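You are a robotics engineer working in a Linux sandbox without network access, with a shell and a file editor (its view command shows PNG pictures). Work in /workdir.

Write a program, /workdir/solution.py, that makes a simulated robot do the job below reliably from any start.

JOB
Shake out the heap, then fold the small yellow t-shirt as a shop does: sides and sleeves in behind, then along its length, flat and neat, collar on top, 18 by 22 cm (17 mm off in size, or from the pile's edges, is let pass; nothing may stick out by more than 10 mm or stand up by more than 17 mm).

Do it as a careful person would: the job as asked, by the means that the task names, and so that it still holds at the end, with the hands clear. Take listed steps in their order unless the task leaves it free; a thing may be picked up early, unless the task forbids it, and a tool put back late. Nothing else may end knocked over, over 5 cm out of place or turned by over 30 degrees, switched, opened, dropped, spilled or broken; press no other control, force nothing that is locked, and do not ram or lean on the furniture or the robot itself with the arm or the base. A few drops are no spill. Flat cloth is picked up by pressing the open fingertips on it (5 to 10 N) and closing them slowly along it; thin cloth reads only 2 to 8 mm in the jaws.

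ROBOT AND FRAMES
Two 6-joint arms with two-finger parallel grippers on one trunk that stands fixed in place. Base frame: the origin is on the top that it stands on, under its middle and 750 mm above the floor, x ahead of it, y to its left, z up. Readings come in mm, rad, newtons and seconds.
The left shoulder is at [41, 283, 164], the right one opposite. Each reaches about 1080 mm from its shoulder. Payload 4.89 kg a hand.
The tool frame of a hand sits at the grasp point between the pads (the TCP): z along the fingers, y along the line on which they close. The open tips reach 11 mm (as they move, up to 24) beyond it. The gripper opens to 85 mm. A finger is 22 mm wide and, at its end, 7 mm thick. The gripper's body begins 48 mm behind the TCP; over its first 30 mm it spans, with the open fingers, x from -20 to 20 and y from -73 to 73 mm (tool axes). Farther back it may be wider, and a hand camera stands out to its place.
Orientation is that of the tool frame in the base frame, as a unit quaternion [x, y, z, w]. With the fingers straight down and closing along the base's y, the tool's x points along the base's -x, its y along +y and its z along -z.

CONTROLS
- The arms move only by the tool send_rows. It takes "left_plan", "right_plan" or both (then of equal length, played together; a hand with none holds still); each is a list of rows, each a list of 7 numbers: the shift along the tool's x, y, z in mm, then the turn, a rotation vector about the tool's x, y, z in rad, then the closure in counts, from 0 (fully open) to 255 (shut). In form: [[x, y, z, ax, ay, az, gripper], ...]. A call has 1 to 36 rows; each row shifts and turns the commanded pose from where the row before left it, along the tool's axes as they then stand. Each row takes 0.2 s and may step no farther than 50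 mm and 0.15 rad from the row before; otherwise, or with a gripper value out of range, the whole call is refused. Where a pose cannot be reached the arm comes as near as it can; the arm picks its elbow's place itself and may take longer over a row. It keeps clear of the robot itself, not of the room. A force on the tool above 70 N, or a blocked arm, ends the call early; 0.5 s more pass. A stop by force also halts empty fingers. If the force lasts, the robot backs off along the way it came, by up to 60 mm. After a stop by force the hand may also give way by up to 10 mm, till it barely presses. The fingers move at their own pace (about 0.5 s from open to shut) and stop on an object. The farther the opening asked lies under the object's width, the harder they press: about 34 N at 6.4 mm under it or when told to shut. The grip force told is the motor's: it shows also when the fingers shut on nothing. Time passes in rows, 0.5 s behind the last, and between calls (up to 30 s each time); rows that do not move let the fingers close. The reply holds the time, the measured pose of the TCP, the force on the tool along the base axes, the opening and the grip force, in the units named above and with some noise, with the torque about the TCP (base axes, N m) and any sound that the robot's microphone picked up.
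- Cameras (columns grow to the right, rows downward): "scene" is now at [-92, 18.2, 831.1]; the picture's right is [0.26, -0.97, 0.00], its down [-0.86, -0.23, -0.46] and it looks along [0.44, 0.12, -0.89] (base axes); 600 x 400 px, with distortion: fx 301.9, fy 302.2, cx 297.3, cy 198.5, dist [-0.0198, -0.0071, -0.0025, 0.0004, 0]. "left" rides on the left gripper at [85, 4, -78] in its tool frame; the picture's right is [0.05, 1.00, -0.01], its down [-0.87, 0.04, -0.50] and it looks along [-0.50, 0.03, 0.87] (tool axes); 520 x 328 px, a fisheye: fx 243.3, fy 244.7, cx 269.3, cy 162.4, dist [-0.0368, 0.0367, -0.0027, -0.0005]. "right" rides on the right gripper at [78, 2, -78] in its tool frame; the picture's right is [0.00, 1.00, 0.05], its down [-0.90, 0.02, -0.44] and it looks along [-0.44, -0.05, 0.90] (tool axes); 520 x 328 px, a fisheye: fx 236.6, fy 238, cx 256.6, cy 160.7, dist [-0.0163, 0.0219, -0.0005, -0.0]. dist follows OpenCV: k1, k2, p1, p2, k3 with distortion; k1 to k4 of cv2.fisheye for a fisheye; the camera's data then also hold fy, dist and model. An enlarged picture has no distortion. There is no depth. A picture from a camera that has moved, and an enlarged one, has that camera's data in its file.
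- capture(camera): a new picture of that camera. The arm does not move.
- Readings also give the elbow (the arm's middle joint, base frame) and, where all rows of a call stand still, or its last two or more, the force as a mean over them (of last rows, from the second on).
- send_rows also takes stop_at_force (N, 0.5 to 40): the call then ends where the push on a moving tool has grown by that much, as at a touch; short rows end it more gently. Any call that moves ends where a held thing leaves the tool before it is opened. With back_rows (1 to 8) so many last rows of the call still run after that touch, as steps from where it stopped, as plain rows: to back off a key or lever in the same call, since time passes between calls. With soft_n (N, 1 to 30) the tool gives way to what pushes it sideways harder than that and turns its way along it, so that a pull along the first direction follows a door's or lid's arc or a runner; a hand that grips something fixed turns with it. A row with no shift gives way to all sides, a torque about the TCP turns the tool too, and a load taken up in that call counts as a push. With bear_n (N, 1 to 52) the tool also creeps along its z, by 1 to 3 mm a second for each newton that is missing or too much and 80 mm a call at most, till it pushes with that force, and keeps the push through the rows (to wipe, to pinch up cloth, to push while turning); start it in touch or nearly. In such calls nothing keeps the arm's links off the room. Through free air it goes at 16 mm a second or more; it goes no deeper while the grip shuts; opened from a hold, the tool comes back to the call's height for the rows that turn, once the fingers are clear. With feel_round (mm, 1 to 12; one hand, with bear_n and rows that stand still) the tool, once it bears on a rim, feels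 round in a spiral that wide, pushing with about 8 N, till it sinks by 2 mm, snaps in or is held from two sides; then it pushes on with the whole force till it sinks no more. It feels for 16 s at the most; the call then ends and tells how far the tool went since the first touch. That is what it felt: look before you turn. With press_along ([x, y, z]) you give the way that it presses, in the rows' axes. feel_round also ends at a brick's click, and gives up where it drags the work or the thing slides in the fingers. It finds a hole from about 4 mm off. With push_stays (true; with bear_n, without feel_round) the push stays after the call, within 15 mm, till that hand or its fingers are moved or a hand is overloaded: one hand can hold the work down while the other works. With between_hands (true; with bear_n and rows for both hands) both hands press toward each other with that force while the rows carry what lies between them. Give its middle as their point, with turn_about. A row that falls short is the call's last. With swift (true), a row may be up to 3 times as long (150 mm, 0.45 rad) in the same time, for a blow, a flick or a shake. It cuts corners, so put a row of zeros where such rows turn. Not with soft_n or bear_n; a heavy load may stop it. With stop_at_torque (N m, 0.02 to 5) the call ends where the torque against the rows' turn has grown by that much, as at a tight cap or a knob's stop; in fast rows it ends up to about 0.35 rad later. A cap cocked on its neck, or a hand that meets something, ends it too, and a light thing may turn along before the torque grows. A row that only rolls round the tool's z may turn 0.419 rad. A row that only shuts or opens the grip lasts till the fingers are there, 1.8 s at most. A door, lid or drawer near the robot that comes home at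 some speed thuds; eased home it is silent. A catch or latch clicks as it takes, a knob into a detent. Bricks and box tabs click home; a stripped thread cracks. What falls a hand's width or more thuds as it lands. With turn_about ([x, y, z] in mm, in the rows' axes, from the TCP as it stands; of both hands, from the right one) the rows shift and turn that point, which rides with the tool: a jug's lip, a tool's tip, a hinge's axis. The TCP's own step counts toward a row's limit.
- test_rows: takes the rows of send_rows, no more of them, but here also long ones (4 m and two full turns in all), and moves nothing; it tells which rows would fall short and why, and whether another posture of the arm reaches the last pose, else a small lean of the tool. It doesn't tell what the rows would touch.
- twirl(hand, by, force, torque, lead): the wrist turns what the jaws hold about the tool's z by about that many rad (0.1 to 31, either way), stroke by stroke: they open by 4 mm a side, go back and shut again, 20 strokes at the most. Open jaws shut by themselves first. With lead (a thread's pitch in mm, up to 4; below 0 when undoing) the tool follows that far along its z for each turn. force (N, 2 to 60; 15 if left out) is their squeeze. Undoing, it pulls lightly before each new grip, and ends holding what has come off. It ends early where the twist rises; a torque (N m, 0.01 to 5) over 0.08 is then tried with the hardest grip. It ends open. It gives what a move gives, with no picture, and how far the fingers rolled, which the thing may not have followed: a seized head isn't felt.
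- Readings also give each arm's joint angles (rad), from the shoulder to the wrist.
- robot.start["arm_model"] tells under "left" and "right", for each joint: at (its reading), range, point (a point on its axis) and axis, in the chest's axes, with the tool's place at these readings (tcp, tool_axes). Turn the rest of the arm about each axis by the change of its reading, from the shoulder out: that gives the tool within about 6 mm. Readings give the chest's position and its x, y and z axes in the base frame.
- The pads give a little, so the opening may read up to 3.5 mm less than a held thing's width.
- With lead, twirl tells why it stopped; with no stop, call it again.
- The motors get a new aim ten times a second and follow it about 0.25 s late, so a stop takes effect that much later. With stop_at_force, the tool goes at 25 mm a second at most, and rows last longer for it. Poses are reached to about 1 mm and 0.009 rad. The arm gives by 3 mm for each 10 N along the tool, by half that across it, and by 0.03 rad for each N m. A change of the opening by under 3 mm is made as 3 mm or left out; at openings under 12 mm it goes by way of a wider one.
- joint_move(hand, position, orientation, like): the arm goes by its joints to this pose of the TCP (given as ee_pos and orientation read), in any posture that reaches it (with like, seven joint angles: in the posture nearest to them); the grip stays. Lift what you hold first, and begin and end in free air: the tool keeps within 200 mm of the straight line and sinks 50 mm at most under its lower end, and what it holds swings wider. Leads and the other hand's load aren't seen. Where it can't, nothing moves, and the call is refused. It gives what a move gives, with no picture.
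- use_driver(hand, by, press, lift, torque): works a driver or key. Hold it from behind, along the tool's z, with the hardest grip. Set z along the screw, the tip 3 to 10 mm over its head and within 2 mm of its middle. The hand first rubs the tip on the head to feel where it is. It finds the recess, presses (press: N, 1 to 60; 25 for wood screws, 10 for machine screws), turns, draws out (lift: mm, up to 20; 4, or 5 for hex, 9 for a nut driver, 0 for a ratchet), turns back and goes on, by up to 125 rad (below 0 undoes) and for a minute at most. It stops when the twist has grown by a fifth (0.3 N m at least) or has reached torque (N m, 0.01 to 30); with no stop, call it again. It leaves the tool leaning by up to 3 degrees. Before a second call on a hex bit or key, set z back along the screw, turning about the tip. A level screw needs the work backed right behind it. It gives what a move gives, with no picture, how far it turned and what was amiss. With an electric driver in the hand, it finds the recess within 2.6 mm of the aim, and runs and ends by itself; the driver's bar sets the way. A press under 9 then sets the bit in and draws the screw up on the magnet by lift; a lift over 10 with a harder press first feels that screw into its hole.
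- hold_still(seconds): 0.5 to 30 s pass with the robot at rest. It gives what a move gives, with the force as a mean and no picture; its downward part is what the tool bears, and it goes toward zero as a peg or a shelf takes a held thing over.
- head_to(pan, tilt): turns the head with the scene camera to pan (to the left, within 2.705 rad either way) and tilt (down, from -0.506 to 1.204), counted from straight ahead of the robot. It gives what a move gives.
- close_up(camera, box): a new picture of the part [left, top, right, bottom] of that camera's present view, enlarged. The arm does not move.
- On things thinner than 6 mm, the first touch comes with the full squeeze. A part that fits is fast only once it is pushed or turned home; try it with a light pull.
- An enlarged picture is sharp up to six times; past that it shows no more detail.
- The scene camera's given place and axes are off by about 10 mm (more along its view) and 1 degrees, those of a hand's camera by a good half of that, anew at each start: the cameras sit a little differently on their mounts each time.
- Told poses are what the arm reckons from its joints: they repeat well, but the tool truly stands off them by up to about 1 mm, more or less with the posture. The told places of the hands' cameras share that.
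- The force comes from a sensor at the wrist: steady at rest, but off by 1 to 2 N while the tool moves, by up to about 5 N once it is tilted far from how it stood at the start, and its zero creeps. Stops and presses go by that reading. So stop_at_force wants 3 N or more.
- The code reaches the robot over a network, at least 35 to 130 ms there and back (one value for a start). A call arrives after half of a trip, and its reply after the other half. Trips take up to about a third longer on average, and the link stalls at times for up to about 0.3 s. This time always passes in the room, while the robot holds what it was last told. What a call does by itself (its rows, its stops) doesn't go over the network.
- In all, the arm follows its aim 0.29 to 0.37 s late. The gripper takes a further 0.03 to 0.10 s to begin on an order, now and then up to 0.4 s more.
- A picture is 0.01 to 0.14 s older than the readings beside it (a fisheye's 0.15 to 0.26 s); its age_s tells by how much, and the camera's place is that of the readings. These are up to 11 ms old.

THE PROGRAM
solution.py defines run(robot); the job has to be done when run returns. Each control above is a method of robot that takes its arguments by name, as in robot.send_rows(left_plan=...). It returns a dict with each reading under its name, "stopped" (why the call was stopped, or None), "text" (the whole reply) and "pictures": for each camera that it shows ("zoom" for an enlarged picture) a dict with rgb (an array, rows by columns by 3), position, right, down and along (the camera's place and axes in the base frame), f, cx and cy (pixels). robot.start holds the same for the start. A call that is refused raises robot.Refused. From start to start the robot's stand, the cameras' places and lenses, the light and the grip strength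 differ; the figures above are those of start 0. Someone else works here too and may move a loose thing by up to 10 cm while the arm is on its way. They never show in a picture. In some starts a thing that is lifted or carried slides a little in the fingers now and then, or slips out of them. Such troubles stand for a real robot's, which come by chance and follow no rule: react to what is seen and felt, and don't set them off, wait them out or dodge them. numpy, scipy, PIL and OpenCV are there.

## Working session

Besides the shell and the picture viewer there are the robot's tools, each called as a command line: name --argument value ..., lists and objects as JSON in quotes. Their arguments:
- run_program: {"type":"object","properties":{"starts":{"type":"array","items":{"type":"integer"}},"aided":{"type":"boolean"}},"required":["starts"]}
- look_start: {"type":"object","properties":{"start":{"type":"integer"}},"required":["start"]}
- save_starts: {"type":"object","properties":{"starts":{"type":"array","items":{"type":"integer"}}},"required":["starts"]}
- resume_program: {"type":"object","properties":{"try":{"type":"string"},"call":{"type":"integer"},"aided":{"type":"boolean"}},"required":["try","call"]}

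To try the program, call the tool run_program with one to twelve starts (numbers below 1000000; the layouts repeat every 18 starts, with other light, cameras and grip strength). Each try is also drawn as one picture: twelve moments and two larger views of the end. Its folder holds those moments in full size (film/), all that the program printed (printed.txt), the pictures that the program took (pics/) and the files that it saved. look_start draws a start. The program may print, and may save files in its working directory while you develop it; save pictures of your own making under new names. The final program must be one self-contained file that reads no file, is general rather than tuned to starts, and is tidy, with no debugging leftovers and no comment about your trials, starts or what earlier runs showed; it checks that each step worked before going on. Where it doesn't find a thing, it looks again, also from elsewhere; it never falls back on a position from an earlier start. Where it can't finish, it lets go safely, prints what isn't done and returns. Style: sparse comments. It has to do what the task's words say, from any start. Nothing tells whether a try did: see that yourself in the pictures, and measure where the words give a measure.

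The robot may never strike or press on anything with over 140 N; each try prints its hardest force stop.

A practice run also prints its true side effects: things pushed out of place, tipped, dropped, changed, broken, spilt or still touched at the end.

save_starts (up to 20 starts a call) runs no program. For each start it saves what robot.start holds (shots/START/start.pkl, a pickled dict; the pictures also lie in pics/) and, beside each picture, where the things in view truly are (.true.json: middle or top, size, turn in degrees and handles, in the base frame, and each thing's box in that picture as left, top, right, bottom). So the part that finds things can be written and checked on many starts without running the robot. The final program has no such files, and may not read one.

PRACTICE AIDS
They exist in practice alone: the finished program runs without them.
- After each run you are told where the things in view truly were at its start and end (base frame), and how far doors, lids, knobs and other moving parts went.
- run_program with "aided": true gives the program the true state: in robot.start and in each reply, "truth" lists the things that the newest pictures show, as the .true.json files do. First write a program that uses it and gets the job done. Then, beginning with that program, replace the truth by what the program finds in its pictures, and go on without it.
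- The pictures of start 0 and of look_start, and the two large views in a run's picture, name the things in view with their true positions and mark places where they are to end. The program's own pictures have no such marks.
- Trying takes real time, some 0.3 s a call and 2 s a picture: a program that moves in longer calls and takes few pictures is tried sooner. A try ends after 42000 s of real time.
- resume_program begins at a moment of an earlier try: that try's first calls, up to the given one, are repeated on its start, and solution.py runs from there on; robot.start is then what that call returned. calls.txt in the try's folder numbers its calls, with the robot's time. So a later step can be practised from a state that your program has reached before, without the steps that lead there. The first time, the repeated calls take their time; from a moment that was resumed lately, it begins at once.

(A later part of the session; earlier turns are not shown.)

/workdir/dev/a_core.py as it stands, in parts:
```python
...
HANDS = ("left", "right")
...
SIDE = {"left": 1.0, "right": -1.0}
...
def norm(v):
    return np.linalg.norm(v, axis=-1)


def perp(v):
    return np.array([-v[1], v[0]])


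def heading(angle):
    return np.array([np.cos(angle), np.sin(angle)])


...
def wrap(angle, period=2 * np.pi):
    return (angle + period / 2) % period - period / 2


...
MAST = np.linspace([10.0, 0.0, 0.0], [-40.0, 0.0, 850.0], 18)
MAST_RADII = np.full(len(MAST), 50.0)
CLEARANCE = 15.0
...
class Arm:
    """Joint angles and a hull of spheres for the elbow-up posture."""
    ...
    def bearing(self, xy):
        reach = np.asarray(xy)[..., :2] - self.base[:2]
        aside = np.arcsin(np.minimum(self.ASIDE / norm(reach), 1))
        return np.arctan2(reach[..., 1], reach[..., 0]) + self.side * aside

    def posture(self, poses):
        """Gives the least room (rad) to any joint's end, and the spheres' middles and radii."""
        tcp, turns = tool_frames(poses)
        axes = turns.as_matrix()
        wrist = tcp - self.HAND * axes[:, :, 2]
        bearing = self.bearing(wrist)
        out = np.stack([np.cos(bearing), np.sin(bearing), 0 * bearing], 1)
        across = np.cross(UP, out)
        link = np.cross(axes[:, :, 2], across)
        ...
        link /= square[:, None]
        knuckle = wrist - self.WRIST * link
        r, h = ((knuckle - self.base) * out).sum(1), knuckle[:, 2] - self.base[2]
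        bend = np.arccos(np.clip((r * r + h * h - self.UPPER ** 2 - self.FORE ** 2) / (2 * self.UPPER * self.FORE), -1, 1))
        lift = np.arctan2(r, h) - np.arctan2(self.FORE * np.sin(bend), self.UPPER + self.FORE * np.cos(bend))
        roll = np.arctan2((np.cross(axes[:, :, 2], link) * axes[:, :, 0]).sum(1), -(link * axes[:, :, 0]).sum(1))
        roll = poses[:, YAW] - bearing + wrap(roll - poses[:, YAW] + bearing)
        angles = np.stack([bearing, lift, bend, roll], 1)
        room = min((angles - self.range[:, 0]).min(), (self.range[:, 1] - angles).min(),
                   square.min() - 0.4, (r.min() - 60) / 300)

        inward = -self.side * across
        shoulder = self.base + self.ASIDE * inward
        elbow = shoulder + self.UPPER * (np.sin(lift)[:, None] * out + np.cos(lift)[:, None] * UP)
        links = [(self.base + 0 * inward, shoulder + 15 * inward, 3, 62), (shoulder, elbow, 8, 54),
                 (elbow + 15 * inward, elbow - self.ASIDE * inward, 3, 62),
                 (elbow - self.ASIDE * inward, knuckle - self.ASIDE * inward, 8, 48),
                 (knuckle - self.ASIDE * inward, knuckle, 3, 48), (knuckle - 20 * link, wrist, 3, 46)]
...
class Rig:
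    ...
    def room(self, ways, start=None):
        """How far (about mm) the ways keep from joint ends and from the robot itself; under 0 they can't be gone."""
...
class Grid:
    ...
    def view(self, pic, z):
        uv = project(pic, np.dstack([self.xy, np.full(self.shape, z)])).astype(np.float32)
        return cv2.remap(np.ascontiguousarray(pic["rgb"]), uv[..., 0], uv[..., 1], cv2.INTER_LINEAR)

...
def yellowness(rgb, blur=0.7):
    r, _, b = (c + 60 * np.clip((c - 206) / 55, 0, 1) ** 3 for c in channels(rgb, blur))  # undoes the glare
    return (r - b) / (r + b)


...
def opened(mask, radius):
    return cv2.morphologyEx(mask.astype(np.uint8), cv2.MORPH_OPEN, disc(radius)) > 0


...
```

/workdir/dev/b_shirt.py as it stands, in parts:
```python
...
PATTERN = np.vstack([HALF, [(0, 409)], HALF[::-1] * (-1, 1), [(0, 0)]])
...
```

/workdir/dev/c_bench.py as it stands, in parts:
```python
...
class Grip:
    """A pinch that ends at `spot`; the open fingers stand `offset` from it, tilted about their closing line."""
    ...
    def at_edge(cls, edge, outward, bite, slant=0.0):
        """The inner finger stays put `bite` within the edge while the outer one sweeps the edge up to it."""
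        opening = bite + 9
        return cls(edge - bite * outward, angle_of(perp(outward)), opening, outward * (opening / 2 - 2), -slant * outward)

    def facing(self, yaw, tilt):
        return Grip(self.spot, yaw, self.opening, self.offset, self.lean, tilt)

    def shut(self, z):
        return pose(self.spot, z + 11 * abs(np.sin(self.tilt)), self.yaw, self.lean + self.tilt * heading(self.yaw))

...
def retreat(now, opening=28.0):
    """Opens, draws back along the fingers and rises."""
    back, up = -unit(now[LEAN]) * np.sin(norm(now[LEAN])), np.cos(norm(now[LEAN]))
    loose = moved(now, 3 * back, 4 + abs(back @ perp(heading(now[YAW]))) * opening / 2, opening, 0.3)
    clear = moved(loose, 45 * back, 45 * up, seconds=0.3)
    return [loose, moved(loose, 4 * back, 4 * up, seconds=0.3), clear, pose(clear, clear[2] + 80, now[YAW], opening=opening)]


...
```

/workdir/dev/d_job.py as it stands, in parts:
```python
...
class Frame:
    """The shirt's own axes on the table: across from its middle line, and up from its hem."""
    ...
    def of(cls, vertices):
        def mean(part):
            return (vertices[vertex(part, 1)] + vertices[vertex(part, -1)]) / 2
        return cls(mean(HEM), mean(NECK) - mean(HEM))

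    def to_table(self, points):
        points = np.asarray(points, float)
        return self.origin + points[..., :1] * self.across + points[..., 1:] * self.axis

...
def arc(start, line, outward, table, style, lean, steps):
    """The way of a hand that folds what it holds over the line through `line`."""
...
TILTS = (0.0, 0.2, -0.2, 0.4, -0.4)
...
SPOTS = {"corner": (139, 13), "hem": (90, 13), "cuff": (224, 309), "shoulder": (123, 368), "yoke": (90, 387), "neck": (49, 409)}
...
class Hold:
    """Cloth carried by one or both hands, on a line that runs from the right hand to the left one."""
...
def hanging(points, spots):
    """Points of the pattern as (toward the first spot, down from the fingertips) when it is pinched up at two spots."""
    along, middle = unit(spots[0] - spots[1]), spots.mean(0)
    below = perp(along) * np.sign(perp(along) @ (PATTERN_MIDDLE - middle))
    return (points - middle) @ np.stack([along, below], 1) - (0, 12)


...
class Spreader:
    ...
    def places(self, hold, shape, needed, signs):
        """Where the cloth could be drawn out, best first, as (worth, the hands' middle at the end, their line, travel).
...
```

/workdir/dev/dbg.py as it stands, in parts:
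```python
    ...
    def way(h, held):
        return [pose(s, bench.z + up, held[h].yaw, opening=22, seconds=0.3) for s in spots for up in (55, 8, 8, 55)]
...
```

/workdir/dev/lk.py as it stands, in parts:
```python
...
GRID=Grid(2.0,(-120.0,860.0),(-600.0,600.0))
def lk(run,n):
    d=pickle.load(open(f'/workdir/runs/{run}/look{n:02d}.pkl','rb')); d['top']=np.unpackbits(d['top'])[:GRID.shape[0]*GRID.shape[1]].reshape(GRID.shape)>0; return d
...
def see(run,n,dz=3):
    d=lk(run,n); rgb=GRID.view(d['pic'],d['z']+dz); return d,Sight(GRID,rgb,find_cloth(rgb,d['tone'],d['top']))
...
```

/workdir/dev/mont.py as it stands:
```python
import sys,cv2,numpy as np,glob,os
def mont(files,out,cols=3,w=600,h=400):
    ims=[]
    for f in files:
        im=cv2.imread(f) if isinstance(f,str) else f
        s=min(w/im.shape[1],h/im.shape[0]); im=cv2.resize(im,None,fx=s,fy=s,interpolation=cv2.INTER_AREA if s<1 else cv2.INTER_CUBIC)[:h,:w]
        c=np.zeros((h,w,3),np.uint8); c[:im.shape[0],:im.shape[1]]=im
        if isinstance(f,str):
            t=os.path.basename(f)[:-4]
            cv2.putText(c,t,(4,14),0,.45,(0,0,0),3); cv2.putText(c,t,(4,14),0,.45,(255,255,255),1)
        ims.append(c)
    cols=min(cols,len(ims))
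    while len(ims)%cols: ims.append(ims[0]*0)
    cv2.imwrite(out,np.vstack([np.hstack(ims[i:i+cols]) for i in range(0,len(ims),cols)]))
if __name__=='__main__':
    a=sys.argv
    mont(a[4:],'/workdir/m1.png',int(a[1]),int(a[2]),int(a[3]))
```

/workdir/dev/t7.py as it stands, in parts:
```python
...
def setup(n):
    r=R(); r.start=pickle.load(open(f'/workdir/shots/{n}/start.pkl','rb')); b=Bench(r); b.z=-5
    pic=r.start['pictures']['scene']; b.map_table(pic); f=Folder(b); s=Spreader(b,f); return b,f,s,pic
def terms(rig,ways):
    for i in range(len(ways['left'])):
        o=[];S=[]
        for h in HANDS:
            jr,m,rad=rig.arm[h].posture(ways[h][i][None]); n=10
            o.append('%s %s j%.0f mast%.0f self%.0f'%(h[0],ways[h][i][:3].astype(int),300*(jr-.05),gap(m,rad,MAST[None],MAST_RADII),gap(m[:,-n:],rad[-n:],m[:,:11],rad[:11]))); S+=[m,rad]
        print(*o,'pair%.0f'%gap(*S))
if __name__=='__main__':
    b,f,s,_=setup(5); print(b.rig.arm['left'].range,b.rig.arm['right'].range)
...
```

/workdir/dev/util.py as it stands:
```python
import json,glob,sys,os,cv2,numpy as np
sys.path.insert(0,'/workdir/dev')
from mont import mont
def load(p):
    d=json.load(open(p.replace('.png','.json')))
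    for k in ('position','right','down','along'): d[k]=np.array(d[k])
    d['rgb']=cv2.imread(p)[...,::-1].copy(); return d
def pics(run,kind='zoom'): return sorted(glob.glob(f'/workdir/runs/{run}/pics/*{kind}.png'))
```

```bash
cd /workdir && cat > dev/t8.py <<'EOF'
exec(open('/workdir/dev/t7.py').read().split("if __name__")[0])
import inspect,textwrap
src=open('/workdir/dev/a_core.py').read()
i=src.index('    def posture'); j=src.index('def gap')
code=textwrap.dedent(src[i:j]).replace('def posture','def postures').replace('''min((angles - self.range[:, 0]).min(), (self.range[:, 1] - angles).min(),
               square.min() - 0.4, (r.min() - 60) / 300)''','np.min([(angles - self.range[:, 0]).min(1), (self.range[:, 1] - angles).min(1), square - 0.4, (r - 60) / 300],0)')
exec(code); Arm.postures=postures
def gaps(a,ra,b,rb):
    a=a.astype(np.float32); b=b.astype(np.float32)
    sq=((a**2).sum(-1)[:,:,None]+(b**2).sum(-1)[:,None]-2*a@b.transpose(0,2,1))
    return (np.sqrt(np.maximum(sq,0))-(ra[:,None]+rb).astype(np.float32)).min((1,2))-CLEARANCE
def one(rig,h,xy,z,yaw,lean):
    N=len(xy); P=np.zeros((N,8)); P[:,:2]=xy; P[:,2]=z; b=rig.arm[h].bearing(xy); P[:,3]=b+wrap(yaw-b); P[:,4:6]=lean
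    jr,m,r=rig.arm[h].postures(P)
    return np.min([300*(jr-.05),gaps(m,r,MAST[None],MAST_RADII),gaps(m[:,-10:],r[-10:],m[:,:11],r[:11])],0),m,r
def best(rig,keys,yaw,tilts=TILTS,swap=True,flips=(0,1)):
    """keys: list of (xyA,xyB,z,lean)"""
    out=np.full(len(keys[0][0]),-999.); hd=np.stack([np.cos(yaw),np.sin(yaw)],1)
    for order in ((0,1),(1,0))[:1+swap]:
        opts=[[[one(rig,h,k[o],k[2],yaw+np.pi*fl,k[3]+t*hd) for k in keys] for fl in flips for t in tilts] for h,o in zip(HANDS,order)]
        for a in opts[0]:
            for b in opts[1]:
                r=np.min([x[0] for x in a+b],0); i=np.flatnonzero(r>np.maximum(out,-10)); i=i[out[i]<15]
                if len(i):
                    g=np.min([gaps(x[1][i],x[2],y[1][i],y[2]) for x,y in zip(a,b)],0); out[i]=np.maximum(out[i],np.minimum(r[i],g))
    return out
if __name__=='__main__':
  for n in map(int,sys.argv[1:]):
    b,f,s,_=setup(n); rig=b.rig
    for sign in (-1,1):
      for flip in (1,-1):
        spots=np.array([SPOTS['hem'],SPOTS['yoke']],float)[::flip]; span=norm(spots[0]-spots[1])
        held={h:Grip((300,SIDE[h]*span/2),-SIDE[h]*np.pi/2) for h in HANDS}
        hold=Hold(held,None)
        pattern = hanging(PATTERN, spots)
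        lying = np.column_stack([pattern[:, 0], np.maximum(pattern[:, 1], -10)])
        P=[p for p in s.places(hold, lying, lying, {sign: 0}) if p[0]>-15]
        W,E,A,T=map(np.array,zip(*P)); L=np.stack([np.cos(A),np.sin(A)],1)
        tb=lambda p:E+hanging(np.array(p,float),spots)[0]*L-hanging(np.array(p,float),spots)[1]*T
        ax=-flip*L
        st=np.max([best(rig,[(E+187*L-349*T,E-187*L-349*T,345,-l*T)],A,(0,),False) for l in (0,0.3,0.6,0.9)],0)
        LE=np.array([0.7,0.4,0.1,-0.2,-0.4])
        pick=lambda R:np.where((np.array(R)>3).any(0),LE[(np.array(R)>3).argmax(0)],-9)
        en=pick([best(rig,[(E+187*L,E-187*L,5,-l*T)],A,(0,),False) for l in LE])
        sd=pick([best(rig,[(tb((-128,16)),tb((-211,313)),0,0*T),(tb((-50,16)),tb((33,313)),5,-l*T)],A) for l in LE])
        ln=pick([best(rig,[(tb((68,390)),tb((-68,390)),0,0*T),(tb((68,30)),tb((-68,30)),10,l*ax)],A+np.pi/2) for l in LE])
        ok=np.flatnonzero((st>3)&(en>-9)&(sd>-9)&(ln>-9)); sc=W+15*(en+sd+ln)
        print(n,sign,flip,len(P),[(x).sum().item() for x in (st>3,en>-9,sd>-9,ln>-9)],'; '.join('w%.0f(%.0f,%.0f,%.0f) %.1f %.1f %.1f'%(W[i],*E[i],np.degrees(A[i]),en[i],sd[i],ln[i]) for i in ok[np.argsort(-sc[ok])][:4]),flush=True)
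EOF
time python dev/t8.py 5 7 12 17 1 10 0 3
```

```text
5 -1 1 67 [56, 67, 58, 56] w-1(429,-30,82) 0.7 0.7 0.7; w2(429,18,82) 0.7 0.7 0.4; w7(425,49,90) 0.7 0.7 0.1; w2(429,2,82) 0.7 0.7 0.4
5 -1 -1 57 [49, 56, 52, 49] w2(425,63,90) 0.7 0.7 0.4; w1(425,79,90) 0.7 0.7 0.4; w1(425,47,90) 0.7 0.7 0.4; w-0(434,16,82) 0.7 0.7 0.4
5 1 1 266 [233, 96, 258, 97] w21(143,30,74) -0.2 0.7 0.1; w15(143,62,74) -0.2 0.4 0.1; w2(169,42,66) -0.2 0.4 0.7; w15(143,46,74) -0.2 0.1 0.1
5 1 -1 244 [214, 89, 239, 101] w17(143,-30,106) -0.2 0.7 0.1; w24(127,15,90) -0.4 0.7 -0.2; w19(150,-16,98) -0.2 0.7 -0.2; w24(127,-1,90) -0.2 0.4 -0.2
7 -1 1 124 [101, 120, 106, 105] w13(429,-78,82) 0.7 0.7 0.7; w17(445,34,82) 0.7 0.7 0.4; w17(445,18,82) 0.7 0.7 0.4; w21(441,81,90) 0.7 0.7 0.1
7 -1 -1 115 [91, 112, 105, 91] w20(434,-80,82) 0.7 0.7 0.1; w19(434,-64,82) 0.7 0.7 0.1; w18(434,-96,82) 0.7 0.7 0.1; w17(434,-48,82) 0.7 0.7 0.1
7 1 1 362 [327, 146, 354, 185] w29(169,42,66) -0.2 0.4 0.7; w28(153,10,66) 0.1 0.7 0.1; w31(159,46,74) -0.2 0.7 0.1; w30(159,30,74) -0.2 0.7 0.1
7 1 -1 364 [333, 144, 359, 186] w28(159,-30,106) -0.2 0.7 0.1; w27(159,-46,106) -0.2 0.7 0.1; w31(143,15,90) -0.2 0.7 -0.2; w31(166,0,98) -0.2 0.4 0.1
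12 -1 1 298 [237, 248, 247, 286] w28(442,50,50) 0.7 0.7 0.4; w21(387,3,42) 0.7 0.7 0.7; w27(494,113,58) 0.7 0.7 0.1; w27(494,97,58) 0.7 0.7 0.1
12 -1 -1 241 [168, 202, 216, 123] w25(482,91,58) 0.7 0.7 0.7; w23(466,75,58) 0.7 0.7 0.7; w23(498,107,58) 0.7 0.7 0.7; w23(469,67,50) 0.7 0.7 0.7
12 1 1 490 [417, 295, 458, 352] w26(230,261,58) -0.2 0.7 0.1; w27(258,228,42) -0.4 0.4 0.4; w22(190,50,130) 0.4 0.7 -0.4; w26(214,261,58) -0.4 0.7 0.1
12 1 -1 442 [375, 236, 442, 200] w22(237,299,34) 0.4 0.7 0.7; w20(245,333,42) 0.4 0.7 0.7; w22(261,301,42) -0.4 0.7 0.7; w23(280,255,66) 0.1 0.1 0.7
17 -1 1 150 [117, 121, 122, 139] w13(426,50,50) 0.7 0.7 0.4; w11(442,66,50) 0.7 0.7 0.4; w10(410,34,50) 0.7 0.7 0.4; w13(494,129,58) 0.7 0.7 0.1
17 -1 -1 103 [69, 90, 92, 70] w11(450,75,58) 0.7 0.7 0.7; w11(466,91,58) 0.7 0.7 0.7; w9(498,139,58) 0.7 0.7 0.7; w12(421,35,50) 0.7 0.7 0.4
17 1 1 376 [344, 198, 366, 217] w25(195,269,50) -0.4 0.7 0.4; w24(214,309,58) -0.2 0.7 0.1; w25(214,277,58) -0.4 0.7 0.1; w25(227,285,50) -0.4 0.7 0.1
17 1 -1 297 [269, 145, 297, 148] w20(245,333,42) 0.4 0.7 0.7; w5(237,299,34) 0.4 0.7 0.7; w23(232,271,66) -0.2 0.1 0.7; w9(221,315,34) 0.4 0.7 0.4
1 -1 1 455 [388, 388, 417, 446] w29(403,3,42) 0.7 0.7 0.7; w29(395,-11,34) 0.7 0.7 0.7; w28(395,5,34) 0.7 0.7 0.7; w27(411,5,34) 0.7 0.7 0.7
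1 -1 -1 404 [331, 350, 377, 216] w26(485,19,50) 0.7 0.7 0.7; w26(482,59,58) 0.7 0.7 0.7; w26(498,59,58) 0.7 0.7 0.7; w26(485,35,50) 0.7 0.7 0.7
1 1 1 532 [453, 389, 499, 441] w30(186,49,122) 0.4 0.7 -0.2; w29(222,50,130) 0.4 0.7 -0.2; w28(274,180,42) -0.2 0.7 0.4; w28(259,205,50) -0.2 0.7 0.4
1 1 -1 526 [457, 347, 525, 247] w20(245,333,42) 0.4 0.7 0.7; w22(302,270,50) 0.1 0.7 0.7; w22(286,286,50) 0.1 0.7 0.7; w25(282,207,58) 0.1 0.4 0.7
10 -1 1 345 [282, 289, 297, 329] w29(458,50,50) 0.7 0.7 0.4; w24(403,3,42) 0.7 0.7 0.7; w28(442,50,50) 0.7 0.7 0.4; w21(387,3,42) 0.7 0.7 0.7
10 -1 -1 293 [210, 253, 268, 153] w26(482,59,58) 0.7 0.7 0.7; w25(482,75,58) 0.7 0.7 0.7; w25(469,67,50) 0.7 0.7 0.7; w25(482,91,58) 0.7 0.7 0.7
10 1 1 507 [426, 313, 474, 378] w30(186,49,122) 0.4 0.7 -0.2; w27(274,212,42) -0.2 0.4 0.4; w26(190,50,130) 0.4 0.7 -0.4; w27(274,228,42) -0.2 0.4 0.4
10 1 -1 484 [415, 278, 484, 207] w22(237,299,34) 0.4 0.7 0.7; w30(168,62,74) -0.2 0.7 0.1; w21(270,302,50) 0.1 0.7 0.4; w16(221,315,34) 0.4 0.7 0.4
0 -1 1 486 [397, 454, 478, 338] w30(461,-78,82) 0.7 0.7 0.7; w34(457,33,90) 0.7 0.7 0.4; w30(445,-94,82) 0.7 0.7 0.7; w30(461,-94,82) 0.7 0.7 0.7
0 -1 -1 488 [413, 441, 463, 433] w32(480,-2,106) 0.7 0.7 0.7; w32(477,14,98) 0.7 0.7 0.7; w32(493,-2,98) 0.7 0.7 0.7; w32(480,14,106) 0.7 0.7 0.7
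0 1 1 546 [497, 400, 546, 369] w30(217,10,66) 0.1 0.7 0.7; w27(223,30,74) 0.1 0.7 0.7; w30(214,37,58) 0.1 0.4 0.7; w29(198,37,58) 0.1 0.4 0.7
0 1 -1 546 [508, 381, 538, 476] w32(262,-85,122) 0.1 0.7 0.7; w31(217,-26,114) 0.1 0.7 0.7; w30(243,-61,130) 0.1 0.7 0.7; w29(259,-109,130) 0.1 0.7 0.7
3 -1 1 456 [374, 441, 440, 329] w31(461,-46,82) 0.7 0.7 0.7; w31(489,-47,90) 0.7 0.7 0.7; w31(461,-62,82) 0.7 0.7 0.7; w30(461,-78,82) 0.7 0.7 0.7
3 -1 -1 458 [370, 430, 438, 387] w32(480,-2,106) 0.7 0.7 0.7; w32(477,14,98) 0.7 0.7 0.7; w32(493,-2,98) 0.7 0.7 0.7; w32(480,14,106) 0.7 0.7 0.7
3 1 1 546 [502, 391, 546, 382] w32(223,30,74) 0.1 0.7 0.7; w32(223,14,74) 0.1 0.7 0.7; w31(217,26,66) 0.1 0.7 0.7; w33(223,46,74) -0.2 0.7 0.7
3 1 -1 546 [506, 372, 541, 464] w32(223,-14,106) 0.1 0.7 0.7; w31(249,-26,114) 0.1 0.7 0.7; w29(249,-10,114) 0.1 0.7 0.7; w33(223,-62,106) -0.2 0.7 0.7
real	1m38.236s
user	1m35.454s
sys	0m1.903s
```

```bash
cd /workdir && cat > dev/t9.py <<'EOF'
exec(open('/workdir/dev/t7.py').read().split("if __name__")[0])
b,f,s,_=setup(5); rig=b.rig
for flip,end,angle in ((1,(429,-30),82),(-1,(482,91),58)):
    spots=np.array([SPOTS['hem'],SPOTS['yoke']],float)[::flip]; pattern = hanging(PATTERN, spots)
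    angle=np.radians(angle); travel=-perp(heading(angle))
    frame = Frame.of(np.array(end) + pattern @ np.array([heading(angle), -travel]))
    grips = [Grip.at_edge(edge, frame.axis, 22, 0.08) for edge in frame.to_table([(68,412),(-68,412)])]
    res=[]
    for lean in (0.7,0.4,0.1):
     for order in (1,-1):
      for fl in itertools.product((0,1),(0,1)):
        for tl in itertools.product(TILTS,TILTS):
            W={}
            for h,g,k,t in zip(HANDS,grips[::order],fl,tl):
                be=rig.arm[h].bearing(g.spot); g=g.facing(be+wrap(g.yaw+k*np.pi-be),t)
                a=arc(g.shut(-3),frame.to_table((0,208)),frame.axis,-5,(0.6,8,12),lean,2)
                W[h]=g.way(-5)[::2]+a+retreat(a[-1])[2:]
            res.append((rig.room(W,{h:W[h][0] for h in W}),rig.room(W,b.rest),lean,order,fl,tl,W))
    res.sort(key=lambda r:-r[0])
    for r in res[:8]: print(np.round(r[:2]),r[2:6])
    terms(rig,res[0][-1])
EOF
python dev/t9.py
```

```text
[12. 12.] (0.1, 1, (0, 1), (0.2, 0.2))
[7. 7.] (0.4, 1, (0, 1), (0.0, 0.4))
[7. 7.] (0.1, 1, (0, 1), (0.0, 0.4))
[7. 7.] (0.1, 1, (0, 1), (0.2, 0.4))
[0. 0.] (0.1, 1, (0, 0), (0.2, -0.4))
[-0. -0.] (0.1, 1, (1, 1), (-0.2, 0.4))
[-2. -2.] (0.7, -1, (0, 0), (0.0, 0.0))
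[-2. -2.] (0.7, -1, (0, 0), (0.2, 0.0))
l [ 256 -211  117] j158 mast58 self360 r [ 390 -230  117] j19 mast149 self247 pair23
l [ 256 -211    0] j158 mast14 self343 r [ 390 -230    0] j19 mast149 self250 pair23
l [282 -21 113] j161 mast72 self313 r [417 -40 113] j142 mast138 self359 pair55
l [307 154  10] j38 mast160 self147 r [442 135  10] j162 mast99 self363 pair80
l [298 156  58] j51 mast159 self132 r [451 135  58] j162 mast99 self368 pair96
l [298 156 138] j132 mast159 self160 r [451 135 138] j165 mast88 self366 pair12
[11. 11.] (0.1, -1, (1, 0), (0.4, -0.4))
[4. 4.] (0.4, -1, (1, 0), (0.4, -0.4))
[-4. -4.] (0.7, -1, (1, 1), (0.0, 0.2))
[-4. -4.] (0.7, -1, (1, 1), (-0.2, 0.2))
[-4. -4.] (0.7, -1, (1, 1), (-0.4, 0.2))
[-4. -4.] (0.4, -1, (1, 1), (0.0, 0.2))
[-4. -4.] (0.4, -1, (1, 1), (0.2, 0.2))
[-4. -4.] (0.4, -1, (1, 1), (-0.2, 0.2))
l [466 340 119] j85 mast113 self178 r [581 268 119] j11 mast65 self378 pair20
l [466 340   2] j38 mast179 self171 r [581 268   2] j71 mast65 self373 pair20
l [364 178 115] j49 mast149 self132 r [479 106 115] j141 mast70 self360 pair20
l [270  27  12] j68 mast79 self182 r [385 -44  12] j143 mast102 self287 pair20
l [253  36  57] j68 mast77 self196 r [369 -35  57] j143 mast107 self302 pair20
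l [253  36 137] j165 mast108 self234 r [369 -35 137] j165 mast156 self337 pair19
```

```bash
cd /workdir && python dev/sm.py 012 0; ls runs/012_start9 runs/012_start9/film; cat runs/012_start9/log.txt | cut -c1-260 | tail -42
```

```text
0 shoulder_bite:22,rise:0.85,snap:1,extra:0 |1tip w3.5/36.3 |2cuff,cuff,-1 w4.0/2.4 F0 |3corner,cuff,1 w3.3/2.4 F0 |4corner,yoke,1 astray 2696.0 !the shirt has been moved  -3.84]|righ |5corner,shoulder,1 astray 892.0 !the shirt has been moved  -3.84]|righ |6corner,neck,1 astray 1120.0 !the shirt has been moved -3.665]|righ |7corner,yoke,1 astray 2716.0 !the shirt has been moved  -3.84]|righ |8corner,yoke,1 astray 2712.0 !the shirt has been moved  -3.84]|righ |9corner,shoulder,1 astray 1004.0 !the shirt has been moved  -3.84]|righ |10corner,neck,1 astray 844.0 !the shirt has been moved -3.665]|righ |11gaveup [129.7|1231] 
1 shoulder_bite:22,rise:0.85,snap:1,extra:10 |1tip w4.8/36.4 |2ends astray 556.0 !the shirt has been moved 4.189]|right |3ends w3.1/6.4 |4corner,yoke,1 w5.9/3.9 F1815 |5hem,yoke,1 w3.6/4.8 F0 L-1,none |6hem,yoke,1 w3.6/4.8 F649 L1,none |7corner,shoulder,1 w2.5/4.5 F0 |8hem,yoke,1 astray 468.0 !the shirt has been moved right joints |9hem,yoke,1 astray 368.0 w3.9/3.9 F1192 L1,none |10corner,yoke,1 w2.8/3.9 F0 |11gaveup [219.0|2827] 
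2 shoulder_bite:22,rise:0.6,snap:1,extra:0 |1tip w36.1/3.4 |2corner,neck,1 w3.0/4.6 |3corner,cuff,1 w0.0/3.4 !the left hand holds no cloth  joints  |4corner,shoulder,1 w2.7/4.2 F0 |5hem,yoke,1 w3.4/2.7 F1033 L1,9.16 |6corner,yoke,1 w3.4/4.9 F0 |7hem,yoke,1 w4.6/4.2 F1572 L1,9.16 |8corner,shoulder,1 astray 152.0 w3.0/2.7 F0 |9hem,yoke,1 w4.2/4.6 F0 L-1,21.45 |10corner,yoke,1 w4.6/3.4 F0 |11gaveup [266.5|3106] 
3 shoulder_bite:22,rise:0.85,snap:1,extra:10 |1tip w3.6/36.4 |2corner,cuff,1 w3.2/2.9 F1004 |3hem,yoke,1 w2.9/3.6 F0 L-1,6.4 |4corner,yoke,1 astray 1716.0 !the shirt has been moved .014]|right  |5corner,shoulder,1 astray 932.0 !the shirt has been moved .014]|right  |6corner,neck,1 w3.2/3.6 F0 |7corner,yoke,1 w3.2/4.0 F0 |8hem,yoke,1 astray 504.0 !the shirt has been moved ight joints  |9hem,yoke,1 astray 120.0 w2.9/4.4 F1076 L1,4.46 |10corner,shoulder,1 w3.2/7.2 F1359 |11gaveup [195.4|2322] 
4 shoulder_bite:22,rise:0.85,snap:1,extra:10 |1tip w36.5/3.8 |2ends astray 216.0 w3.8/4.5 |3corner,neck,1 w3.5/2.6 F1235 |4hem,yoke,1 astray 1256.0 !the shirt has been moved -3.84]|right |5hem,yoke,1 astray 736.0 !the shirt has been moved 3.665]|right |6hem,yoke,1 astray 1576.0 !the shirt has been moved 3.665]|right |7hem,yoke,1 astray 1404.0 !the shirt has been moved 3.665]|right |8hem,yoke,1 astray 1284.0 !the shirt has been moved 3.665]|right |9hem,yoke,1 astray 1424.0 !the shirt has been moved 3.665]|right |10hem,yoke,1 astray 1520.0 !the shirt has been moved 3.665]|right |11gaveup [125.3|1333] 
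6 shoulder_bite:22,rise:0.6,snap:1,extra:0 |1tip w3.5/36.5 |2ends w3.5/4.1 |3corner,cuff,1 w4.3/3.2 F1454 |4corner,shoulder,1 w4.1/3.2 F0 |5hem,yoke,1 w4.1/3.2 F320 L1,12.56 |6fold0.4 w3.2/3.2 |7fold0.3 w0.0/2.7 !the left hand holds no cloth 7]|right |8fold0.3 w3.2/5.7 |9end |10patted [209.1|2552] 
8 shoulder_bite:22,rise:0.85,snap:1,extra:10 |1tip w36.3/3.6 |2ends astray 608.0 !the shirt has been moved 63]|right jo |3ends w3.1/4.8 |4tip w2.3/36.8 |5ends w3.6/3.6 |6corner,cuff,-1 astray 624.0 !the shirt has been moved ght joints a |7corner,cuff,1 w3.1/3.6 F1269 |8hem,yoke,1 astray 5844.0 !the shirt has been moved ght joints a |9hem,yoke,1 astray 5812.0 !the shirt has been moved ght joints a |10hem,yoke,1 astray 5604.0 !the shirt has been moved ght joints a |11gaveup [163.9|1842] 
9 shoulder_bite:22,rise:0.85,snap:1,extra:0 |1tip w4.8/36.3 |2ends w3.2/3.7 |3hem,yoke,1 w3.7/3.9 F0 L-1,20.42 |4fold0.7 w2.8/2.1 |5fold0.7 w2.3/2.3 |6end |7patted [161.6|1802] 
11 shoulder_bite:22,rise:0.6,snap:1,extra:0 |1tip w3.5/36.3 |2corner,cuff,-1 w4.0/4.0 F0 |3corner,yoke,1 astray 336.0 w2.4/3.5 F0 |4hem,yoke,1 w3.5/4.0 F918 L1,7.54 |5fold0.4 w2.9/2.0 |6fold0.3 w2.4/6.8 |7end |8patted [177.6|2050] 
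14 shoulder_bite:22,rise:0.6,snap:1,extra:10 |1tip w36.8/3.7 |2ends w3.7/3.7 |3corner,cuff,1 w2.8/3.2 F1466 |4hem,yoke,1 w3.7/3.9 F1554 L1,7.92 |5fold0.4 w2.3/2.3 |6fold0.3 w6.0/2.1 |7end |8patted [186.8|2199] 
runs/012_start9:
calls.txt
film
film.png
log.txt
look01.pkl
look02.pkl
look03.pkl
look04.pkl
look05.pkl
look06.pkl
look07.pkl
pics
printed.txt
relief01.pkl
relief02.pkl
relief03.pkl
solution.py
v01.jpg
v02.jpg
v03.jpg
v04.jpg
v05.jpg
v06.jpg
v07.jpg

runs/012_start9/film:
00_0s.png
01_6s.png
02_20s.png
03_35s.png
04_46s.png
05_64s.png
06_70s.png
07_96s.png
08_110s.png
09_128s.png
10_147s.png
11_169s.png
[ 51.9| 506] pinched l [296.0, 179.9, 21.5] F[-3.4, 2.2, 16.2] w3.2 r [366.2, -235.3, 22.0] F[-0.6, 1.0, 6.8] w3.7 
[ 54.7| 582] span 421.85 540.0
[ 57.3| 634] stretched l [308.5, 237.8, 417.7] F[0.0, -1.8, -0.3] w3.2 r [309.0, -240.4, 417.4] F[-0.5, 2.4, 0.1] w3.7 stopped in row 10 (right hand): the forc
[ 59.4| 676] lay 0 33.1 [507.1, -53.6] 1.29 [1.0, -0.3]
[ 64.0| 790] laid l [586.0, 167.6, 24.6] F[-0.9, -0.1, -0.9] w3.2 r [459.2, -281.6, 24.7] F[-1.1, 0.6, 1.0] w3.7 
[ 67.8| 836] truth [[589,154,9],[304,93,-3],[255,-216,0],[328,-41,-3]] [443,-272,-3] 0.62 top 16.0 [426.0, -78.0, 1.0] 
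[ 67.8| 837] look 0 0.69 110.61
[ 67.8| 837] holds 5.6 hem-yoke-1; 3.6 corner-yoke-1; 3.3 corner-shoulder-1; 2.7 corner-neck-1; 2.5 corner-cuff-1;
[ 67.8| 837] ACT 3 ('hem', 'yoke', 1) [352.0, 92.0] [416.0, -274.0]
[ 70.1| 839] astray 0.0
[ 71.9| 856] down l [351.8, 100.7, 20.5] F[-0.4, 0.5, 2.8] w40.0 r [415.2, -269.9, 21.5] F[0.2, -0.2, 2.2] w39.6 
[ 74.2| 916] pinched l [352.9, 96.0, 22.1] F[-0.5, 2.1, 5.6] w3.7 r [416.8, -274.0, 22.5] F[0.3, 2.0, 5.8] w3.9 
[ 77.3| 984] span 371.55 374.0
[ 77.3| 984] stretched l [310.0, 185.1, 381.3] F[0.3, -0.5, -1.0] w3.2 r [311.0, -185.9, 381.4] F[0.0, -0.4, -0.5] w3.9 
[ 79.4|1027] truth [[307,193,120],[299,192,329],[252,-142,223],[350,-140,41]] [308,-213,289] 0.2 top 374.0 [312.0, -29.0, 239.0] 
[ 79.4|1028] front 0
[ 79.4|1036] last lay -1 20.42 [494.1, -110.7] 1.01 [0.8, -0.5] 0.7 [533.9, 100.2] [-0.5, -0.8]
[ 92.0|1261] laid l [605.9, 39.3, 21.3] F[-0.4, 0.1, 0.4] w3.2 r [407.6, -278.6, 21.9] F[-0.9, 0.1, 2.6] w3.9 
[ 96.2|1292] truth [[401,180,-3],[567,70,3],[289,-156,10],[152,-66,-2]] [323,-263,-2] 0.73 top 15.0 [382.0, -76.0, 0.0] 
[ 96.2|1293] look 1 0.8 113.8
[ 96.2|1293] half 113.8 crease [4, 6, 2, 2, -2, -4, -4, -3, -4, -3, -3, -2, -3, -3, -3, -1, 0, 0, 0, -2, 2, 7, 9] body [165, 164, 164, 164, 165, 163, 162, 160, 157, 155, 154, 154] hem [1, -2, -2, 3, 3, 0, -1, 0, 0, 1, 2, 2, 2, 2] 238.06 429.0
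[ 96.2|1293] ACT 4 fold 0.7 [0.0, 0.0] [400.9, 159.1] [180.7, -59.3] [488.1, 102.4] [377.8, -187.4]
[ 99.0|1295] astray 0.0
[100.8|1307] down l [388.3, 166.4, 20.7] F[-1.0, 0.1, 5.7] w34.0 r [166.5, -49.7, 20.1] F[-0.5, -0.5, 5.8] w38.4 
[103.1|1348] pinched l [400.2, 159.0, 21.7] F[-2.5, 0.9, 6.0] w2.8 r [180.9, -59.0, 21.5] F[-1.1, 1.3, 5.3] w2.1 
[106.3|1403] folded l [500.9, 93.6, 26.1] F[0.0, 0.4, -0.2] w2.3 r [391.2, -195.9, 26.2] F[-0.4, -0.8, 1.8] w2.1 
[110.2|1438] truth [[492,119,10],[563,74,3],[292,-153,8],[376,-202,18]] [322,-262,-2] 0.51 top 21.0 [405.0, -89.0, 3.0] 
[110.2|1439] look 2 0.57 285.73
[110.2|1439] strip [92, 91, 92, 93, 94, 93, 92, 93, 93, 92, 91, 91, 89, 89, 89, 88, 87, 88, 89, 90, 91, 92, 94] [-98, -98, -97, -96, -92, -90, -89, -89, -89, -89, -90, -91, -88, -89, -90, -90, -91, -92, -89, -89, -89, -93, -96] [4, 0, 2, 6, 6, 6, 1, -2, -5, -7
[117.1|1448] top 432.94 [[68.0, 408.5], [-68.0, 428.5]]
[117.1|1448] ACT 5 fold 0.7 [0.4, 0.0] [265.9, -192.4] [372.0, -279.9] [440.7, 97.0] [567.4, 43.8]
[119.5|1451] astray 0.0
[121.2|1465] down l [249.2, -200.7, 23.1] F[-0.3, 0.4, 2.9] w32.4 r [364.4, -293.1, 20.8] F[1.1, 0.8, 1.5] w33.1 
[123.6|1530] pinched l [255.9, -189.2, 24.1] F[-1.0, -1.7, 6.0] w2.3 r [371.8, -281.9, 21.4] F[-1.4, -1.1, 7.1] w2.3 
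[128.0|1628] folded l [440.4, 113.6, 33.8] F[-1.6, 2.3, 0.7] w2.3 r [572.7, 56.8, 31.2] F[0.4, -0.3, 0.6] w2.3 
[131.9|1673] truth [[492,115,11],[562,74,3],[404,-2,24],[450,45,4]] [526,77,1] 0.27 top 34.0 [460.0, 1.0, 10.0] 
[131.9|1673] look 3 0.29 None
[131.9|1673] packet [-104.1, -0.2] [98.4, 217.4]
[131.9|1673] ACT 6 end
[153.0|1722] pat l [419.8, 430.9, 361.9] F[0.3, 0.0, 0.3] w36.1 r [468.6, -99.8, 27.7] F[0.4, -1.3, 8.4] w22.1 
[161.6|1802] truth [[490,114,12],[561,74,3],[402,-7,14],[450,43,5]] [520,75,1] 0.28 top 29.0 [458.0, -1.0, 7.0] 
[161.6|1802] ACT 7 patted
```

```bash
cd /workdir && python dev/sm.py 012 213 6 9 11 14 >/dev/null
```

```text
(no output)
```

View /workdir/m1.png

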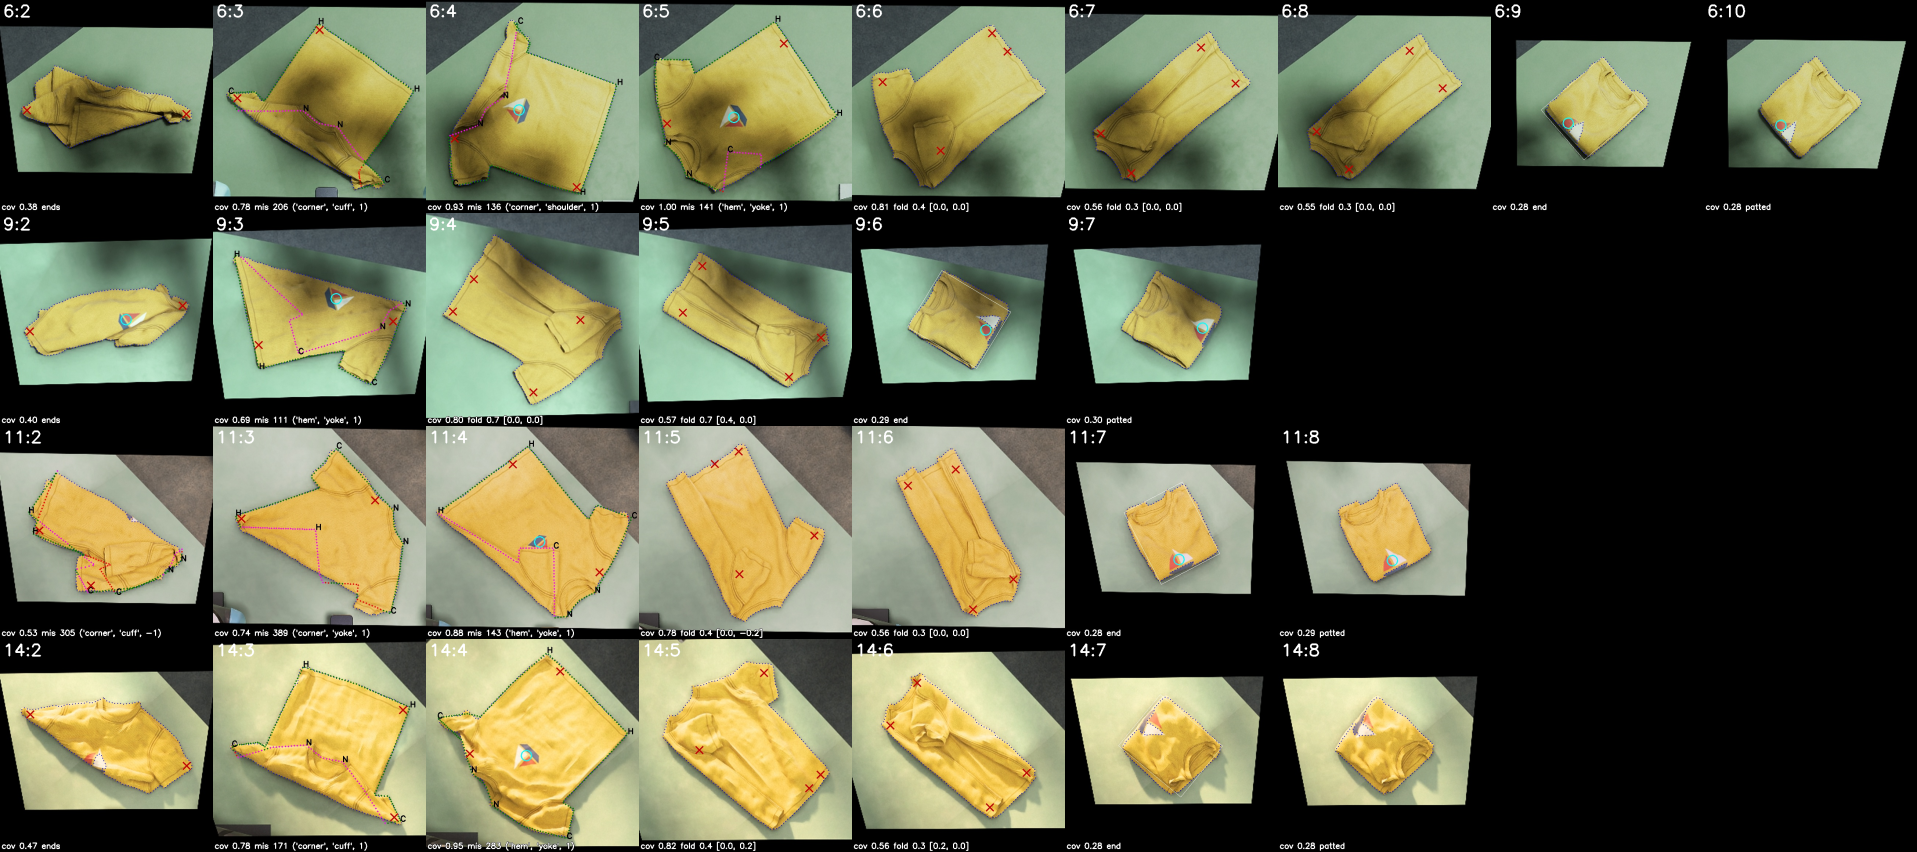

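```bash
cd /workdir && cat > dev/t10.py <<'EOF'
exec(open('/workdir/dev/lk.py').read())
def cases(r):
    """(look number, scene picture at check) pairs"""
    fs=sorted(glob.glob(f'/workdir/runs/{r}/pics/*.png')); num=lambda f:int(f.split('/')[-1][:3])
    sc=[f for f in fs if f.endswith('_scene.png')]; zs={num(f) for f in fs if f.endswith('_zoom.png')}
    out=[];k=0
    for f in sc:
        if num(f)+1 in zs and num(f)>8: k+=1
        elif k: out.append((k,f))
    return out
if __name__=='__main__':
  ims=[]
  for r,i in (('012_start0',3),('012_start4',3),('012_start8',7),('012_start1',1),('012_start3',3)):
    k,f=cases(r)[i]; print(r,k,f)
    d,s=see(r,k); pic=load(f); c=d['corr']; t=Rot.from_rotvec(c[:3]); pic={**pic,**{n:t.apply(pic[n]) for n in('right','down','along')},'position':pic['position']+c[3:]}
    rgb=GRID.view(pic,d['z']+3); y=opened((yellowness(rgb)>d['tone']+0.2)&d['top'],2); a=y&(s.depth<-8)&(s.depth>-130)
    im=rgb[...,::-1].copy(); ims.append(im.copy()); im[a]=(0,0,255); im[np.abs(s.depth)<2]=(255,0,0); ims.append(im)
  mont(ims,'/workdir/m1.png',4,480,392)
EOF
python dev/t10.py
```

```text
012_start0 4 /workdir/runs/012_start0/pics/066_scene.png
012_start4 4 /workdir/runs/012_start4/pics/065_scene.png
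012_start8 8 /workdir/runs/012_start8/pics/102_scene.png
012_start1 2 /workdir/runs/012_start1/pics/036_scene.png
012_start3 4 /workdir/runs/012_start3/pics/070_scene.png
```

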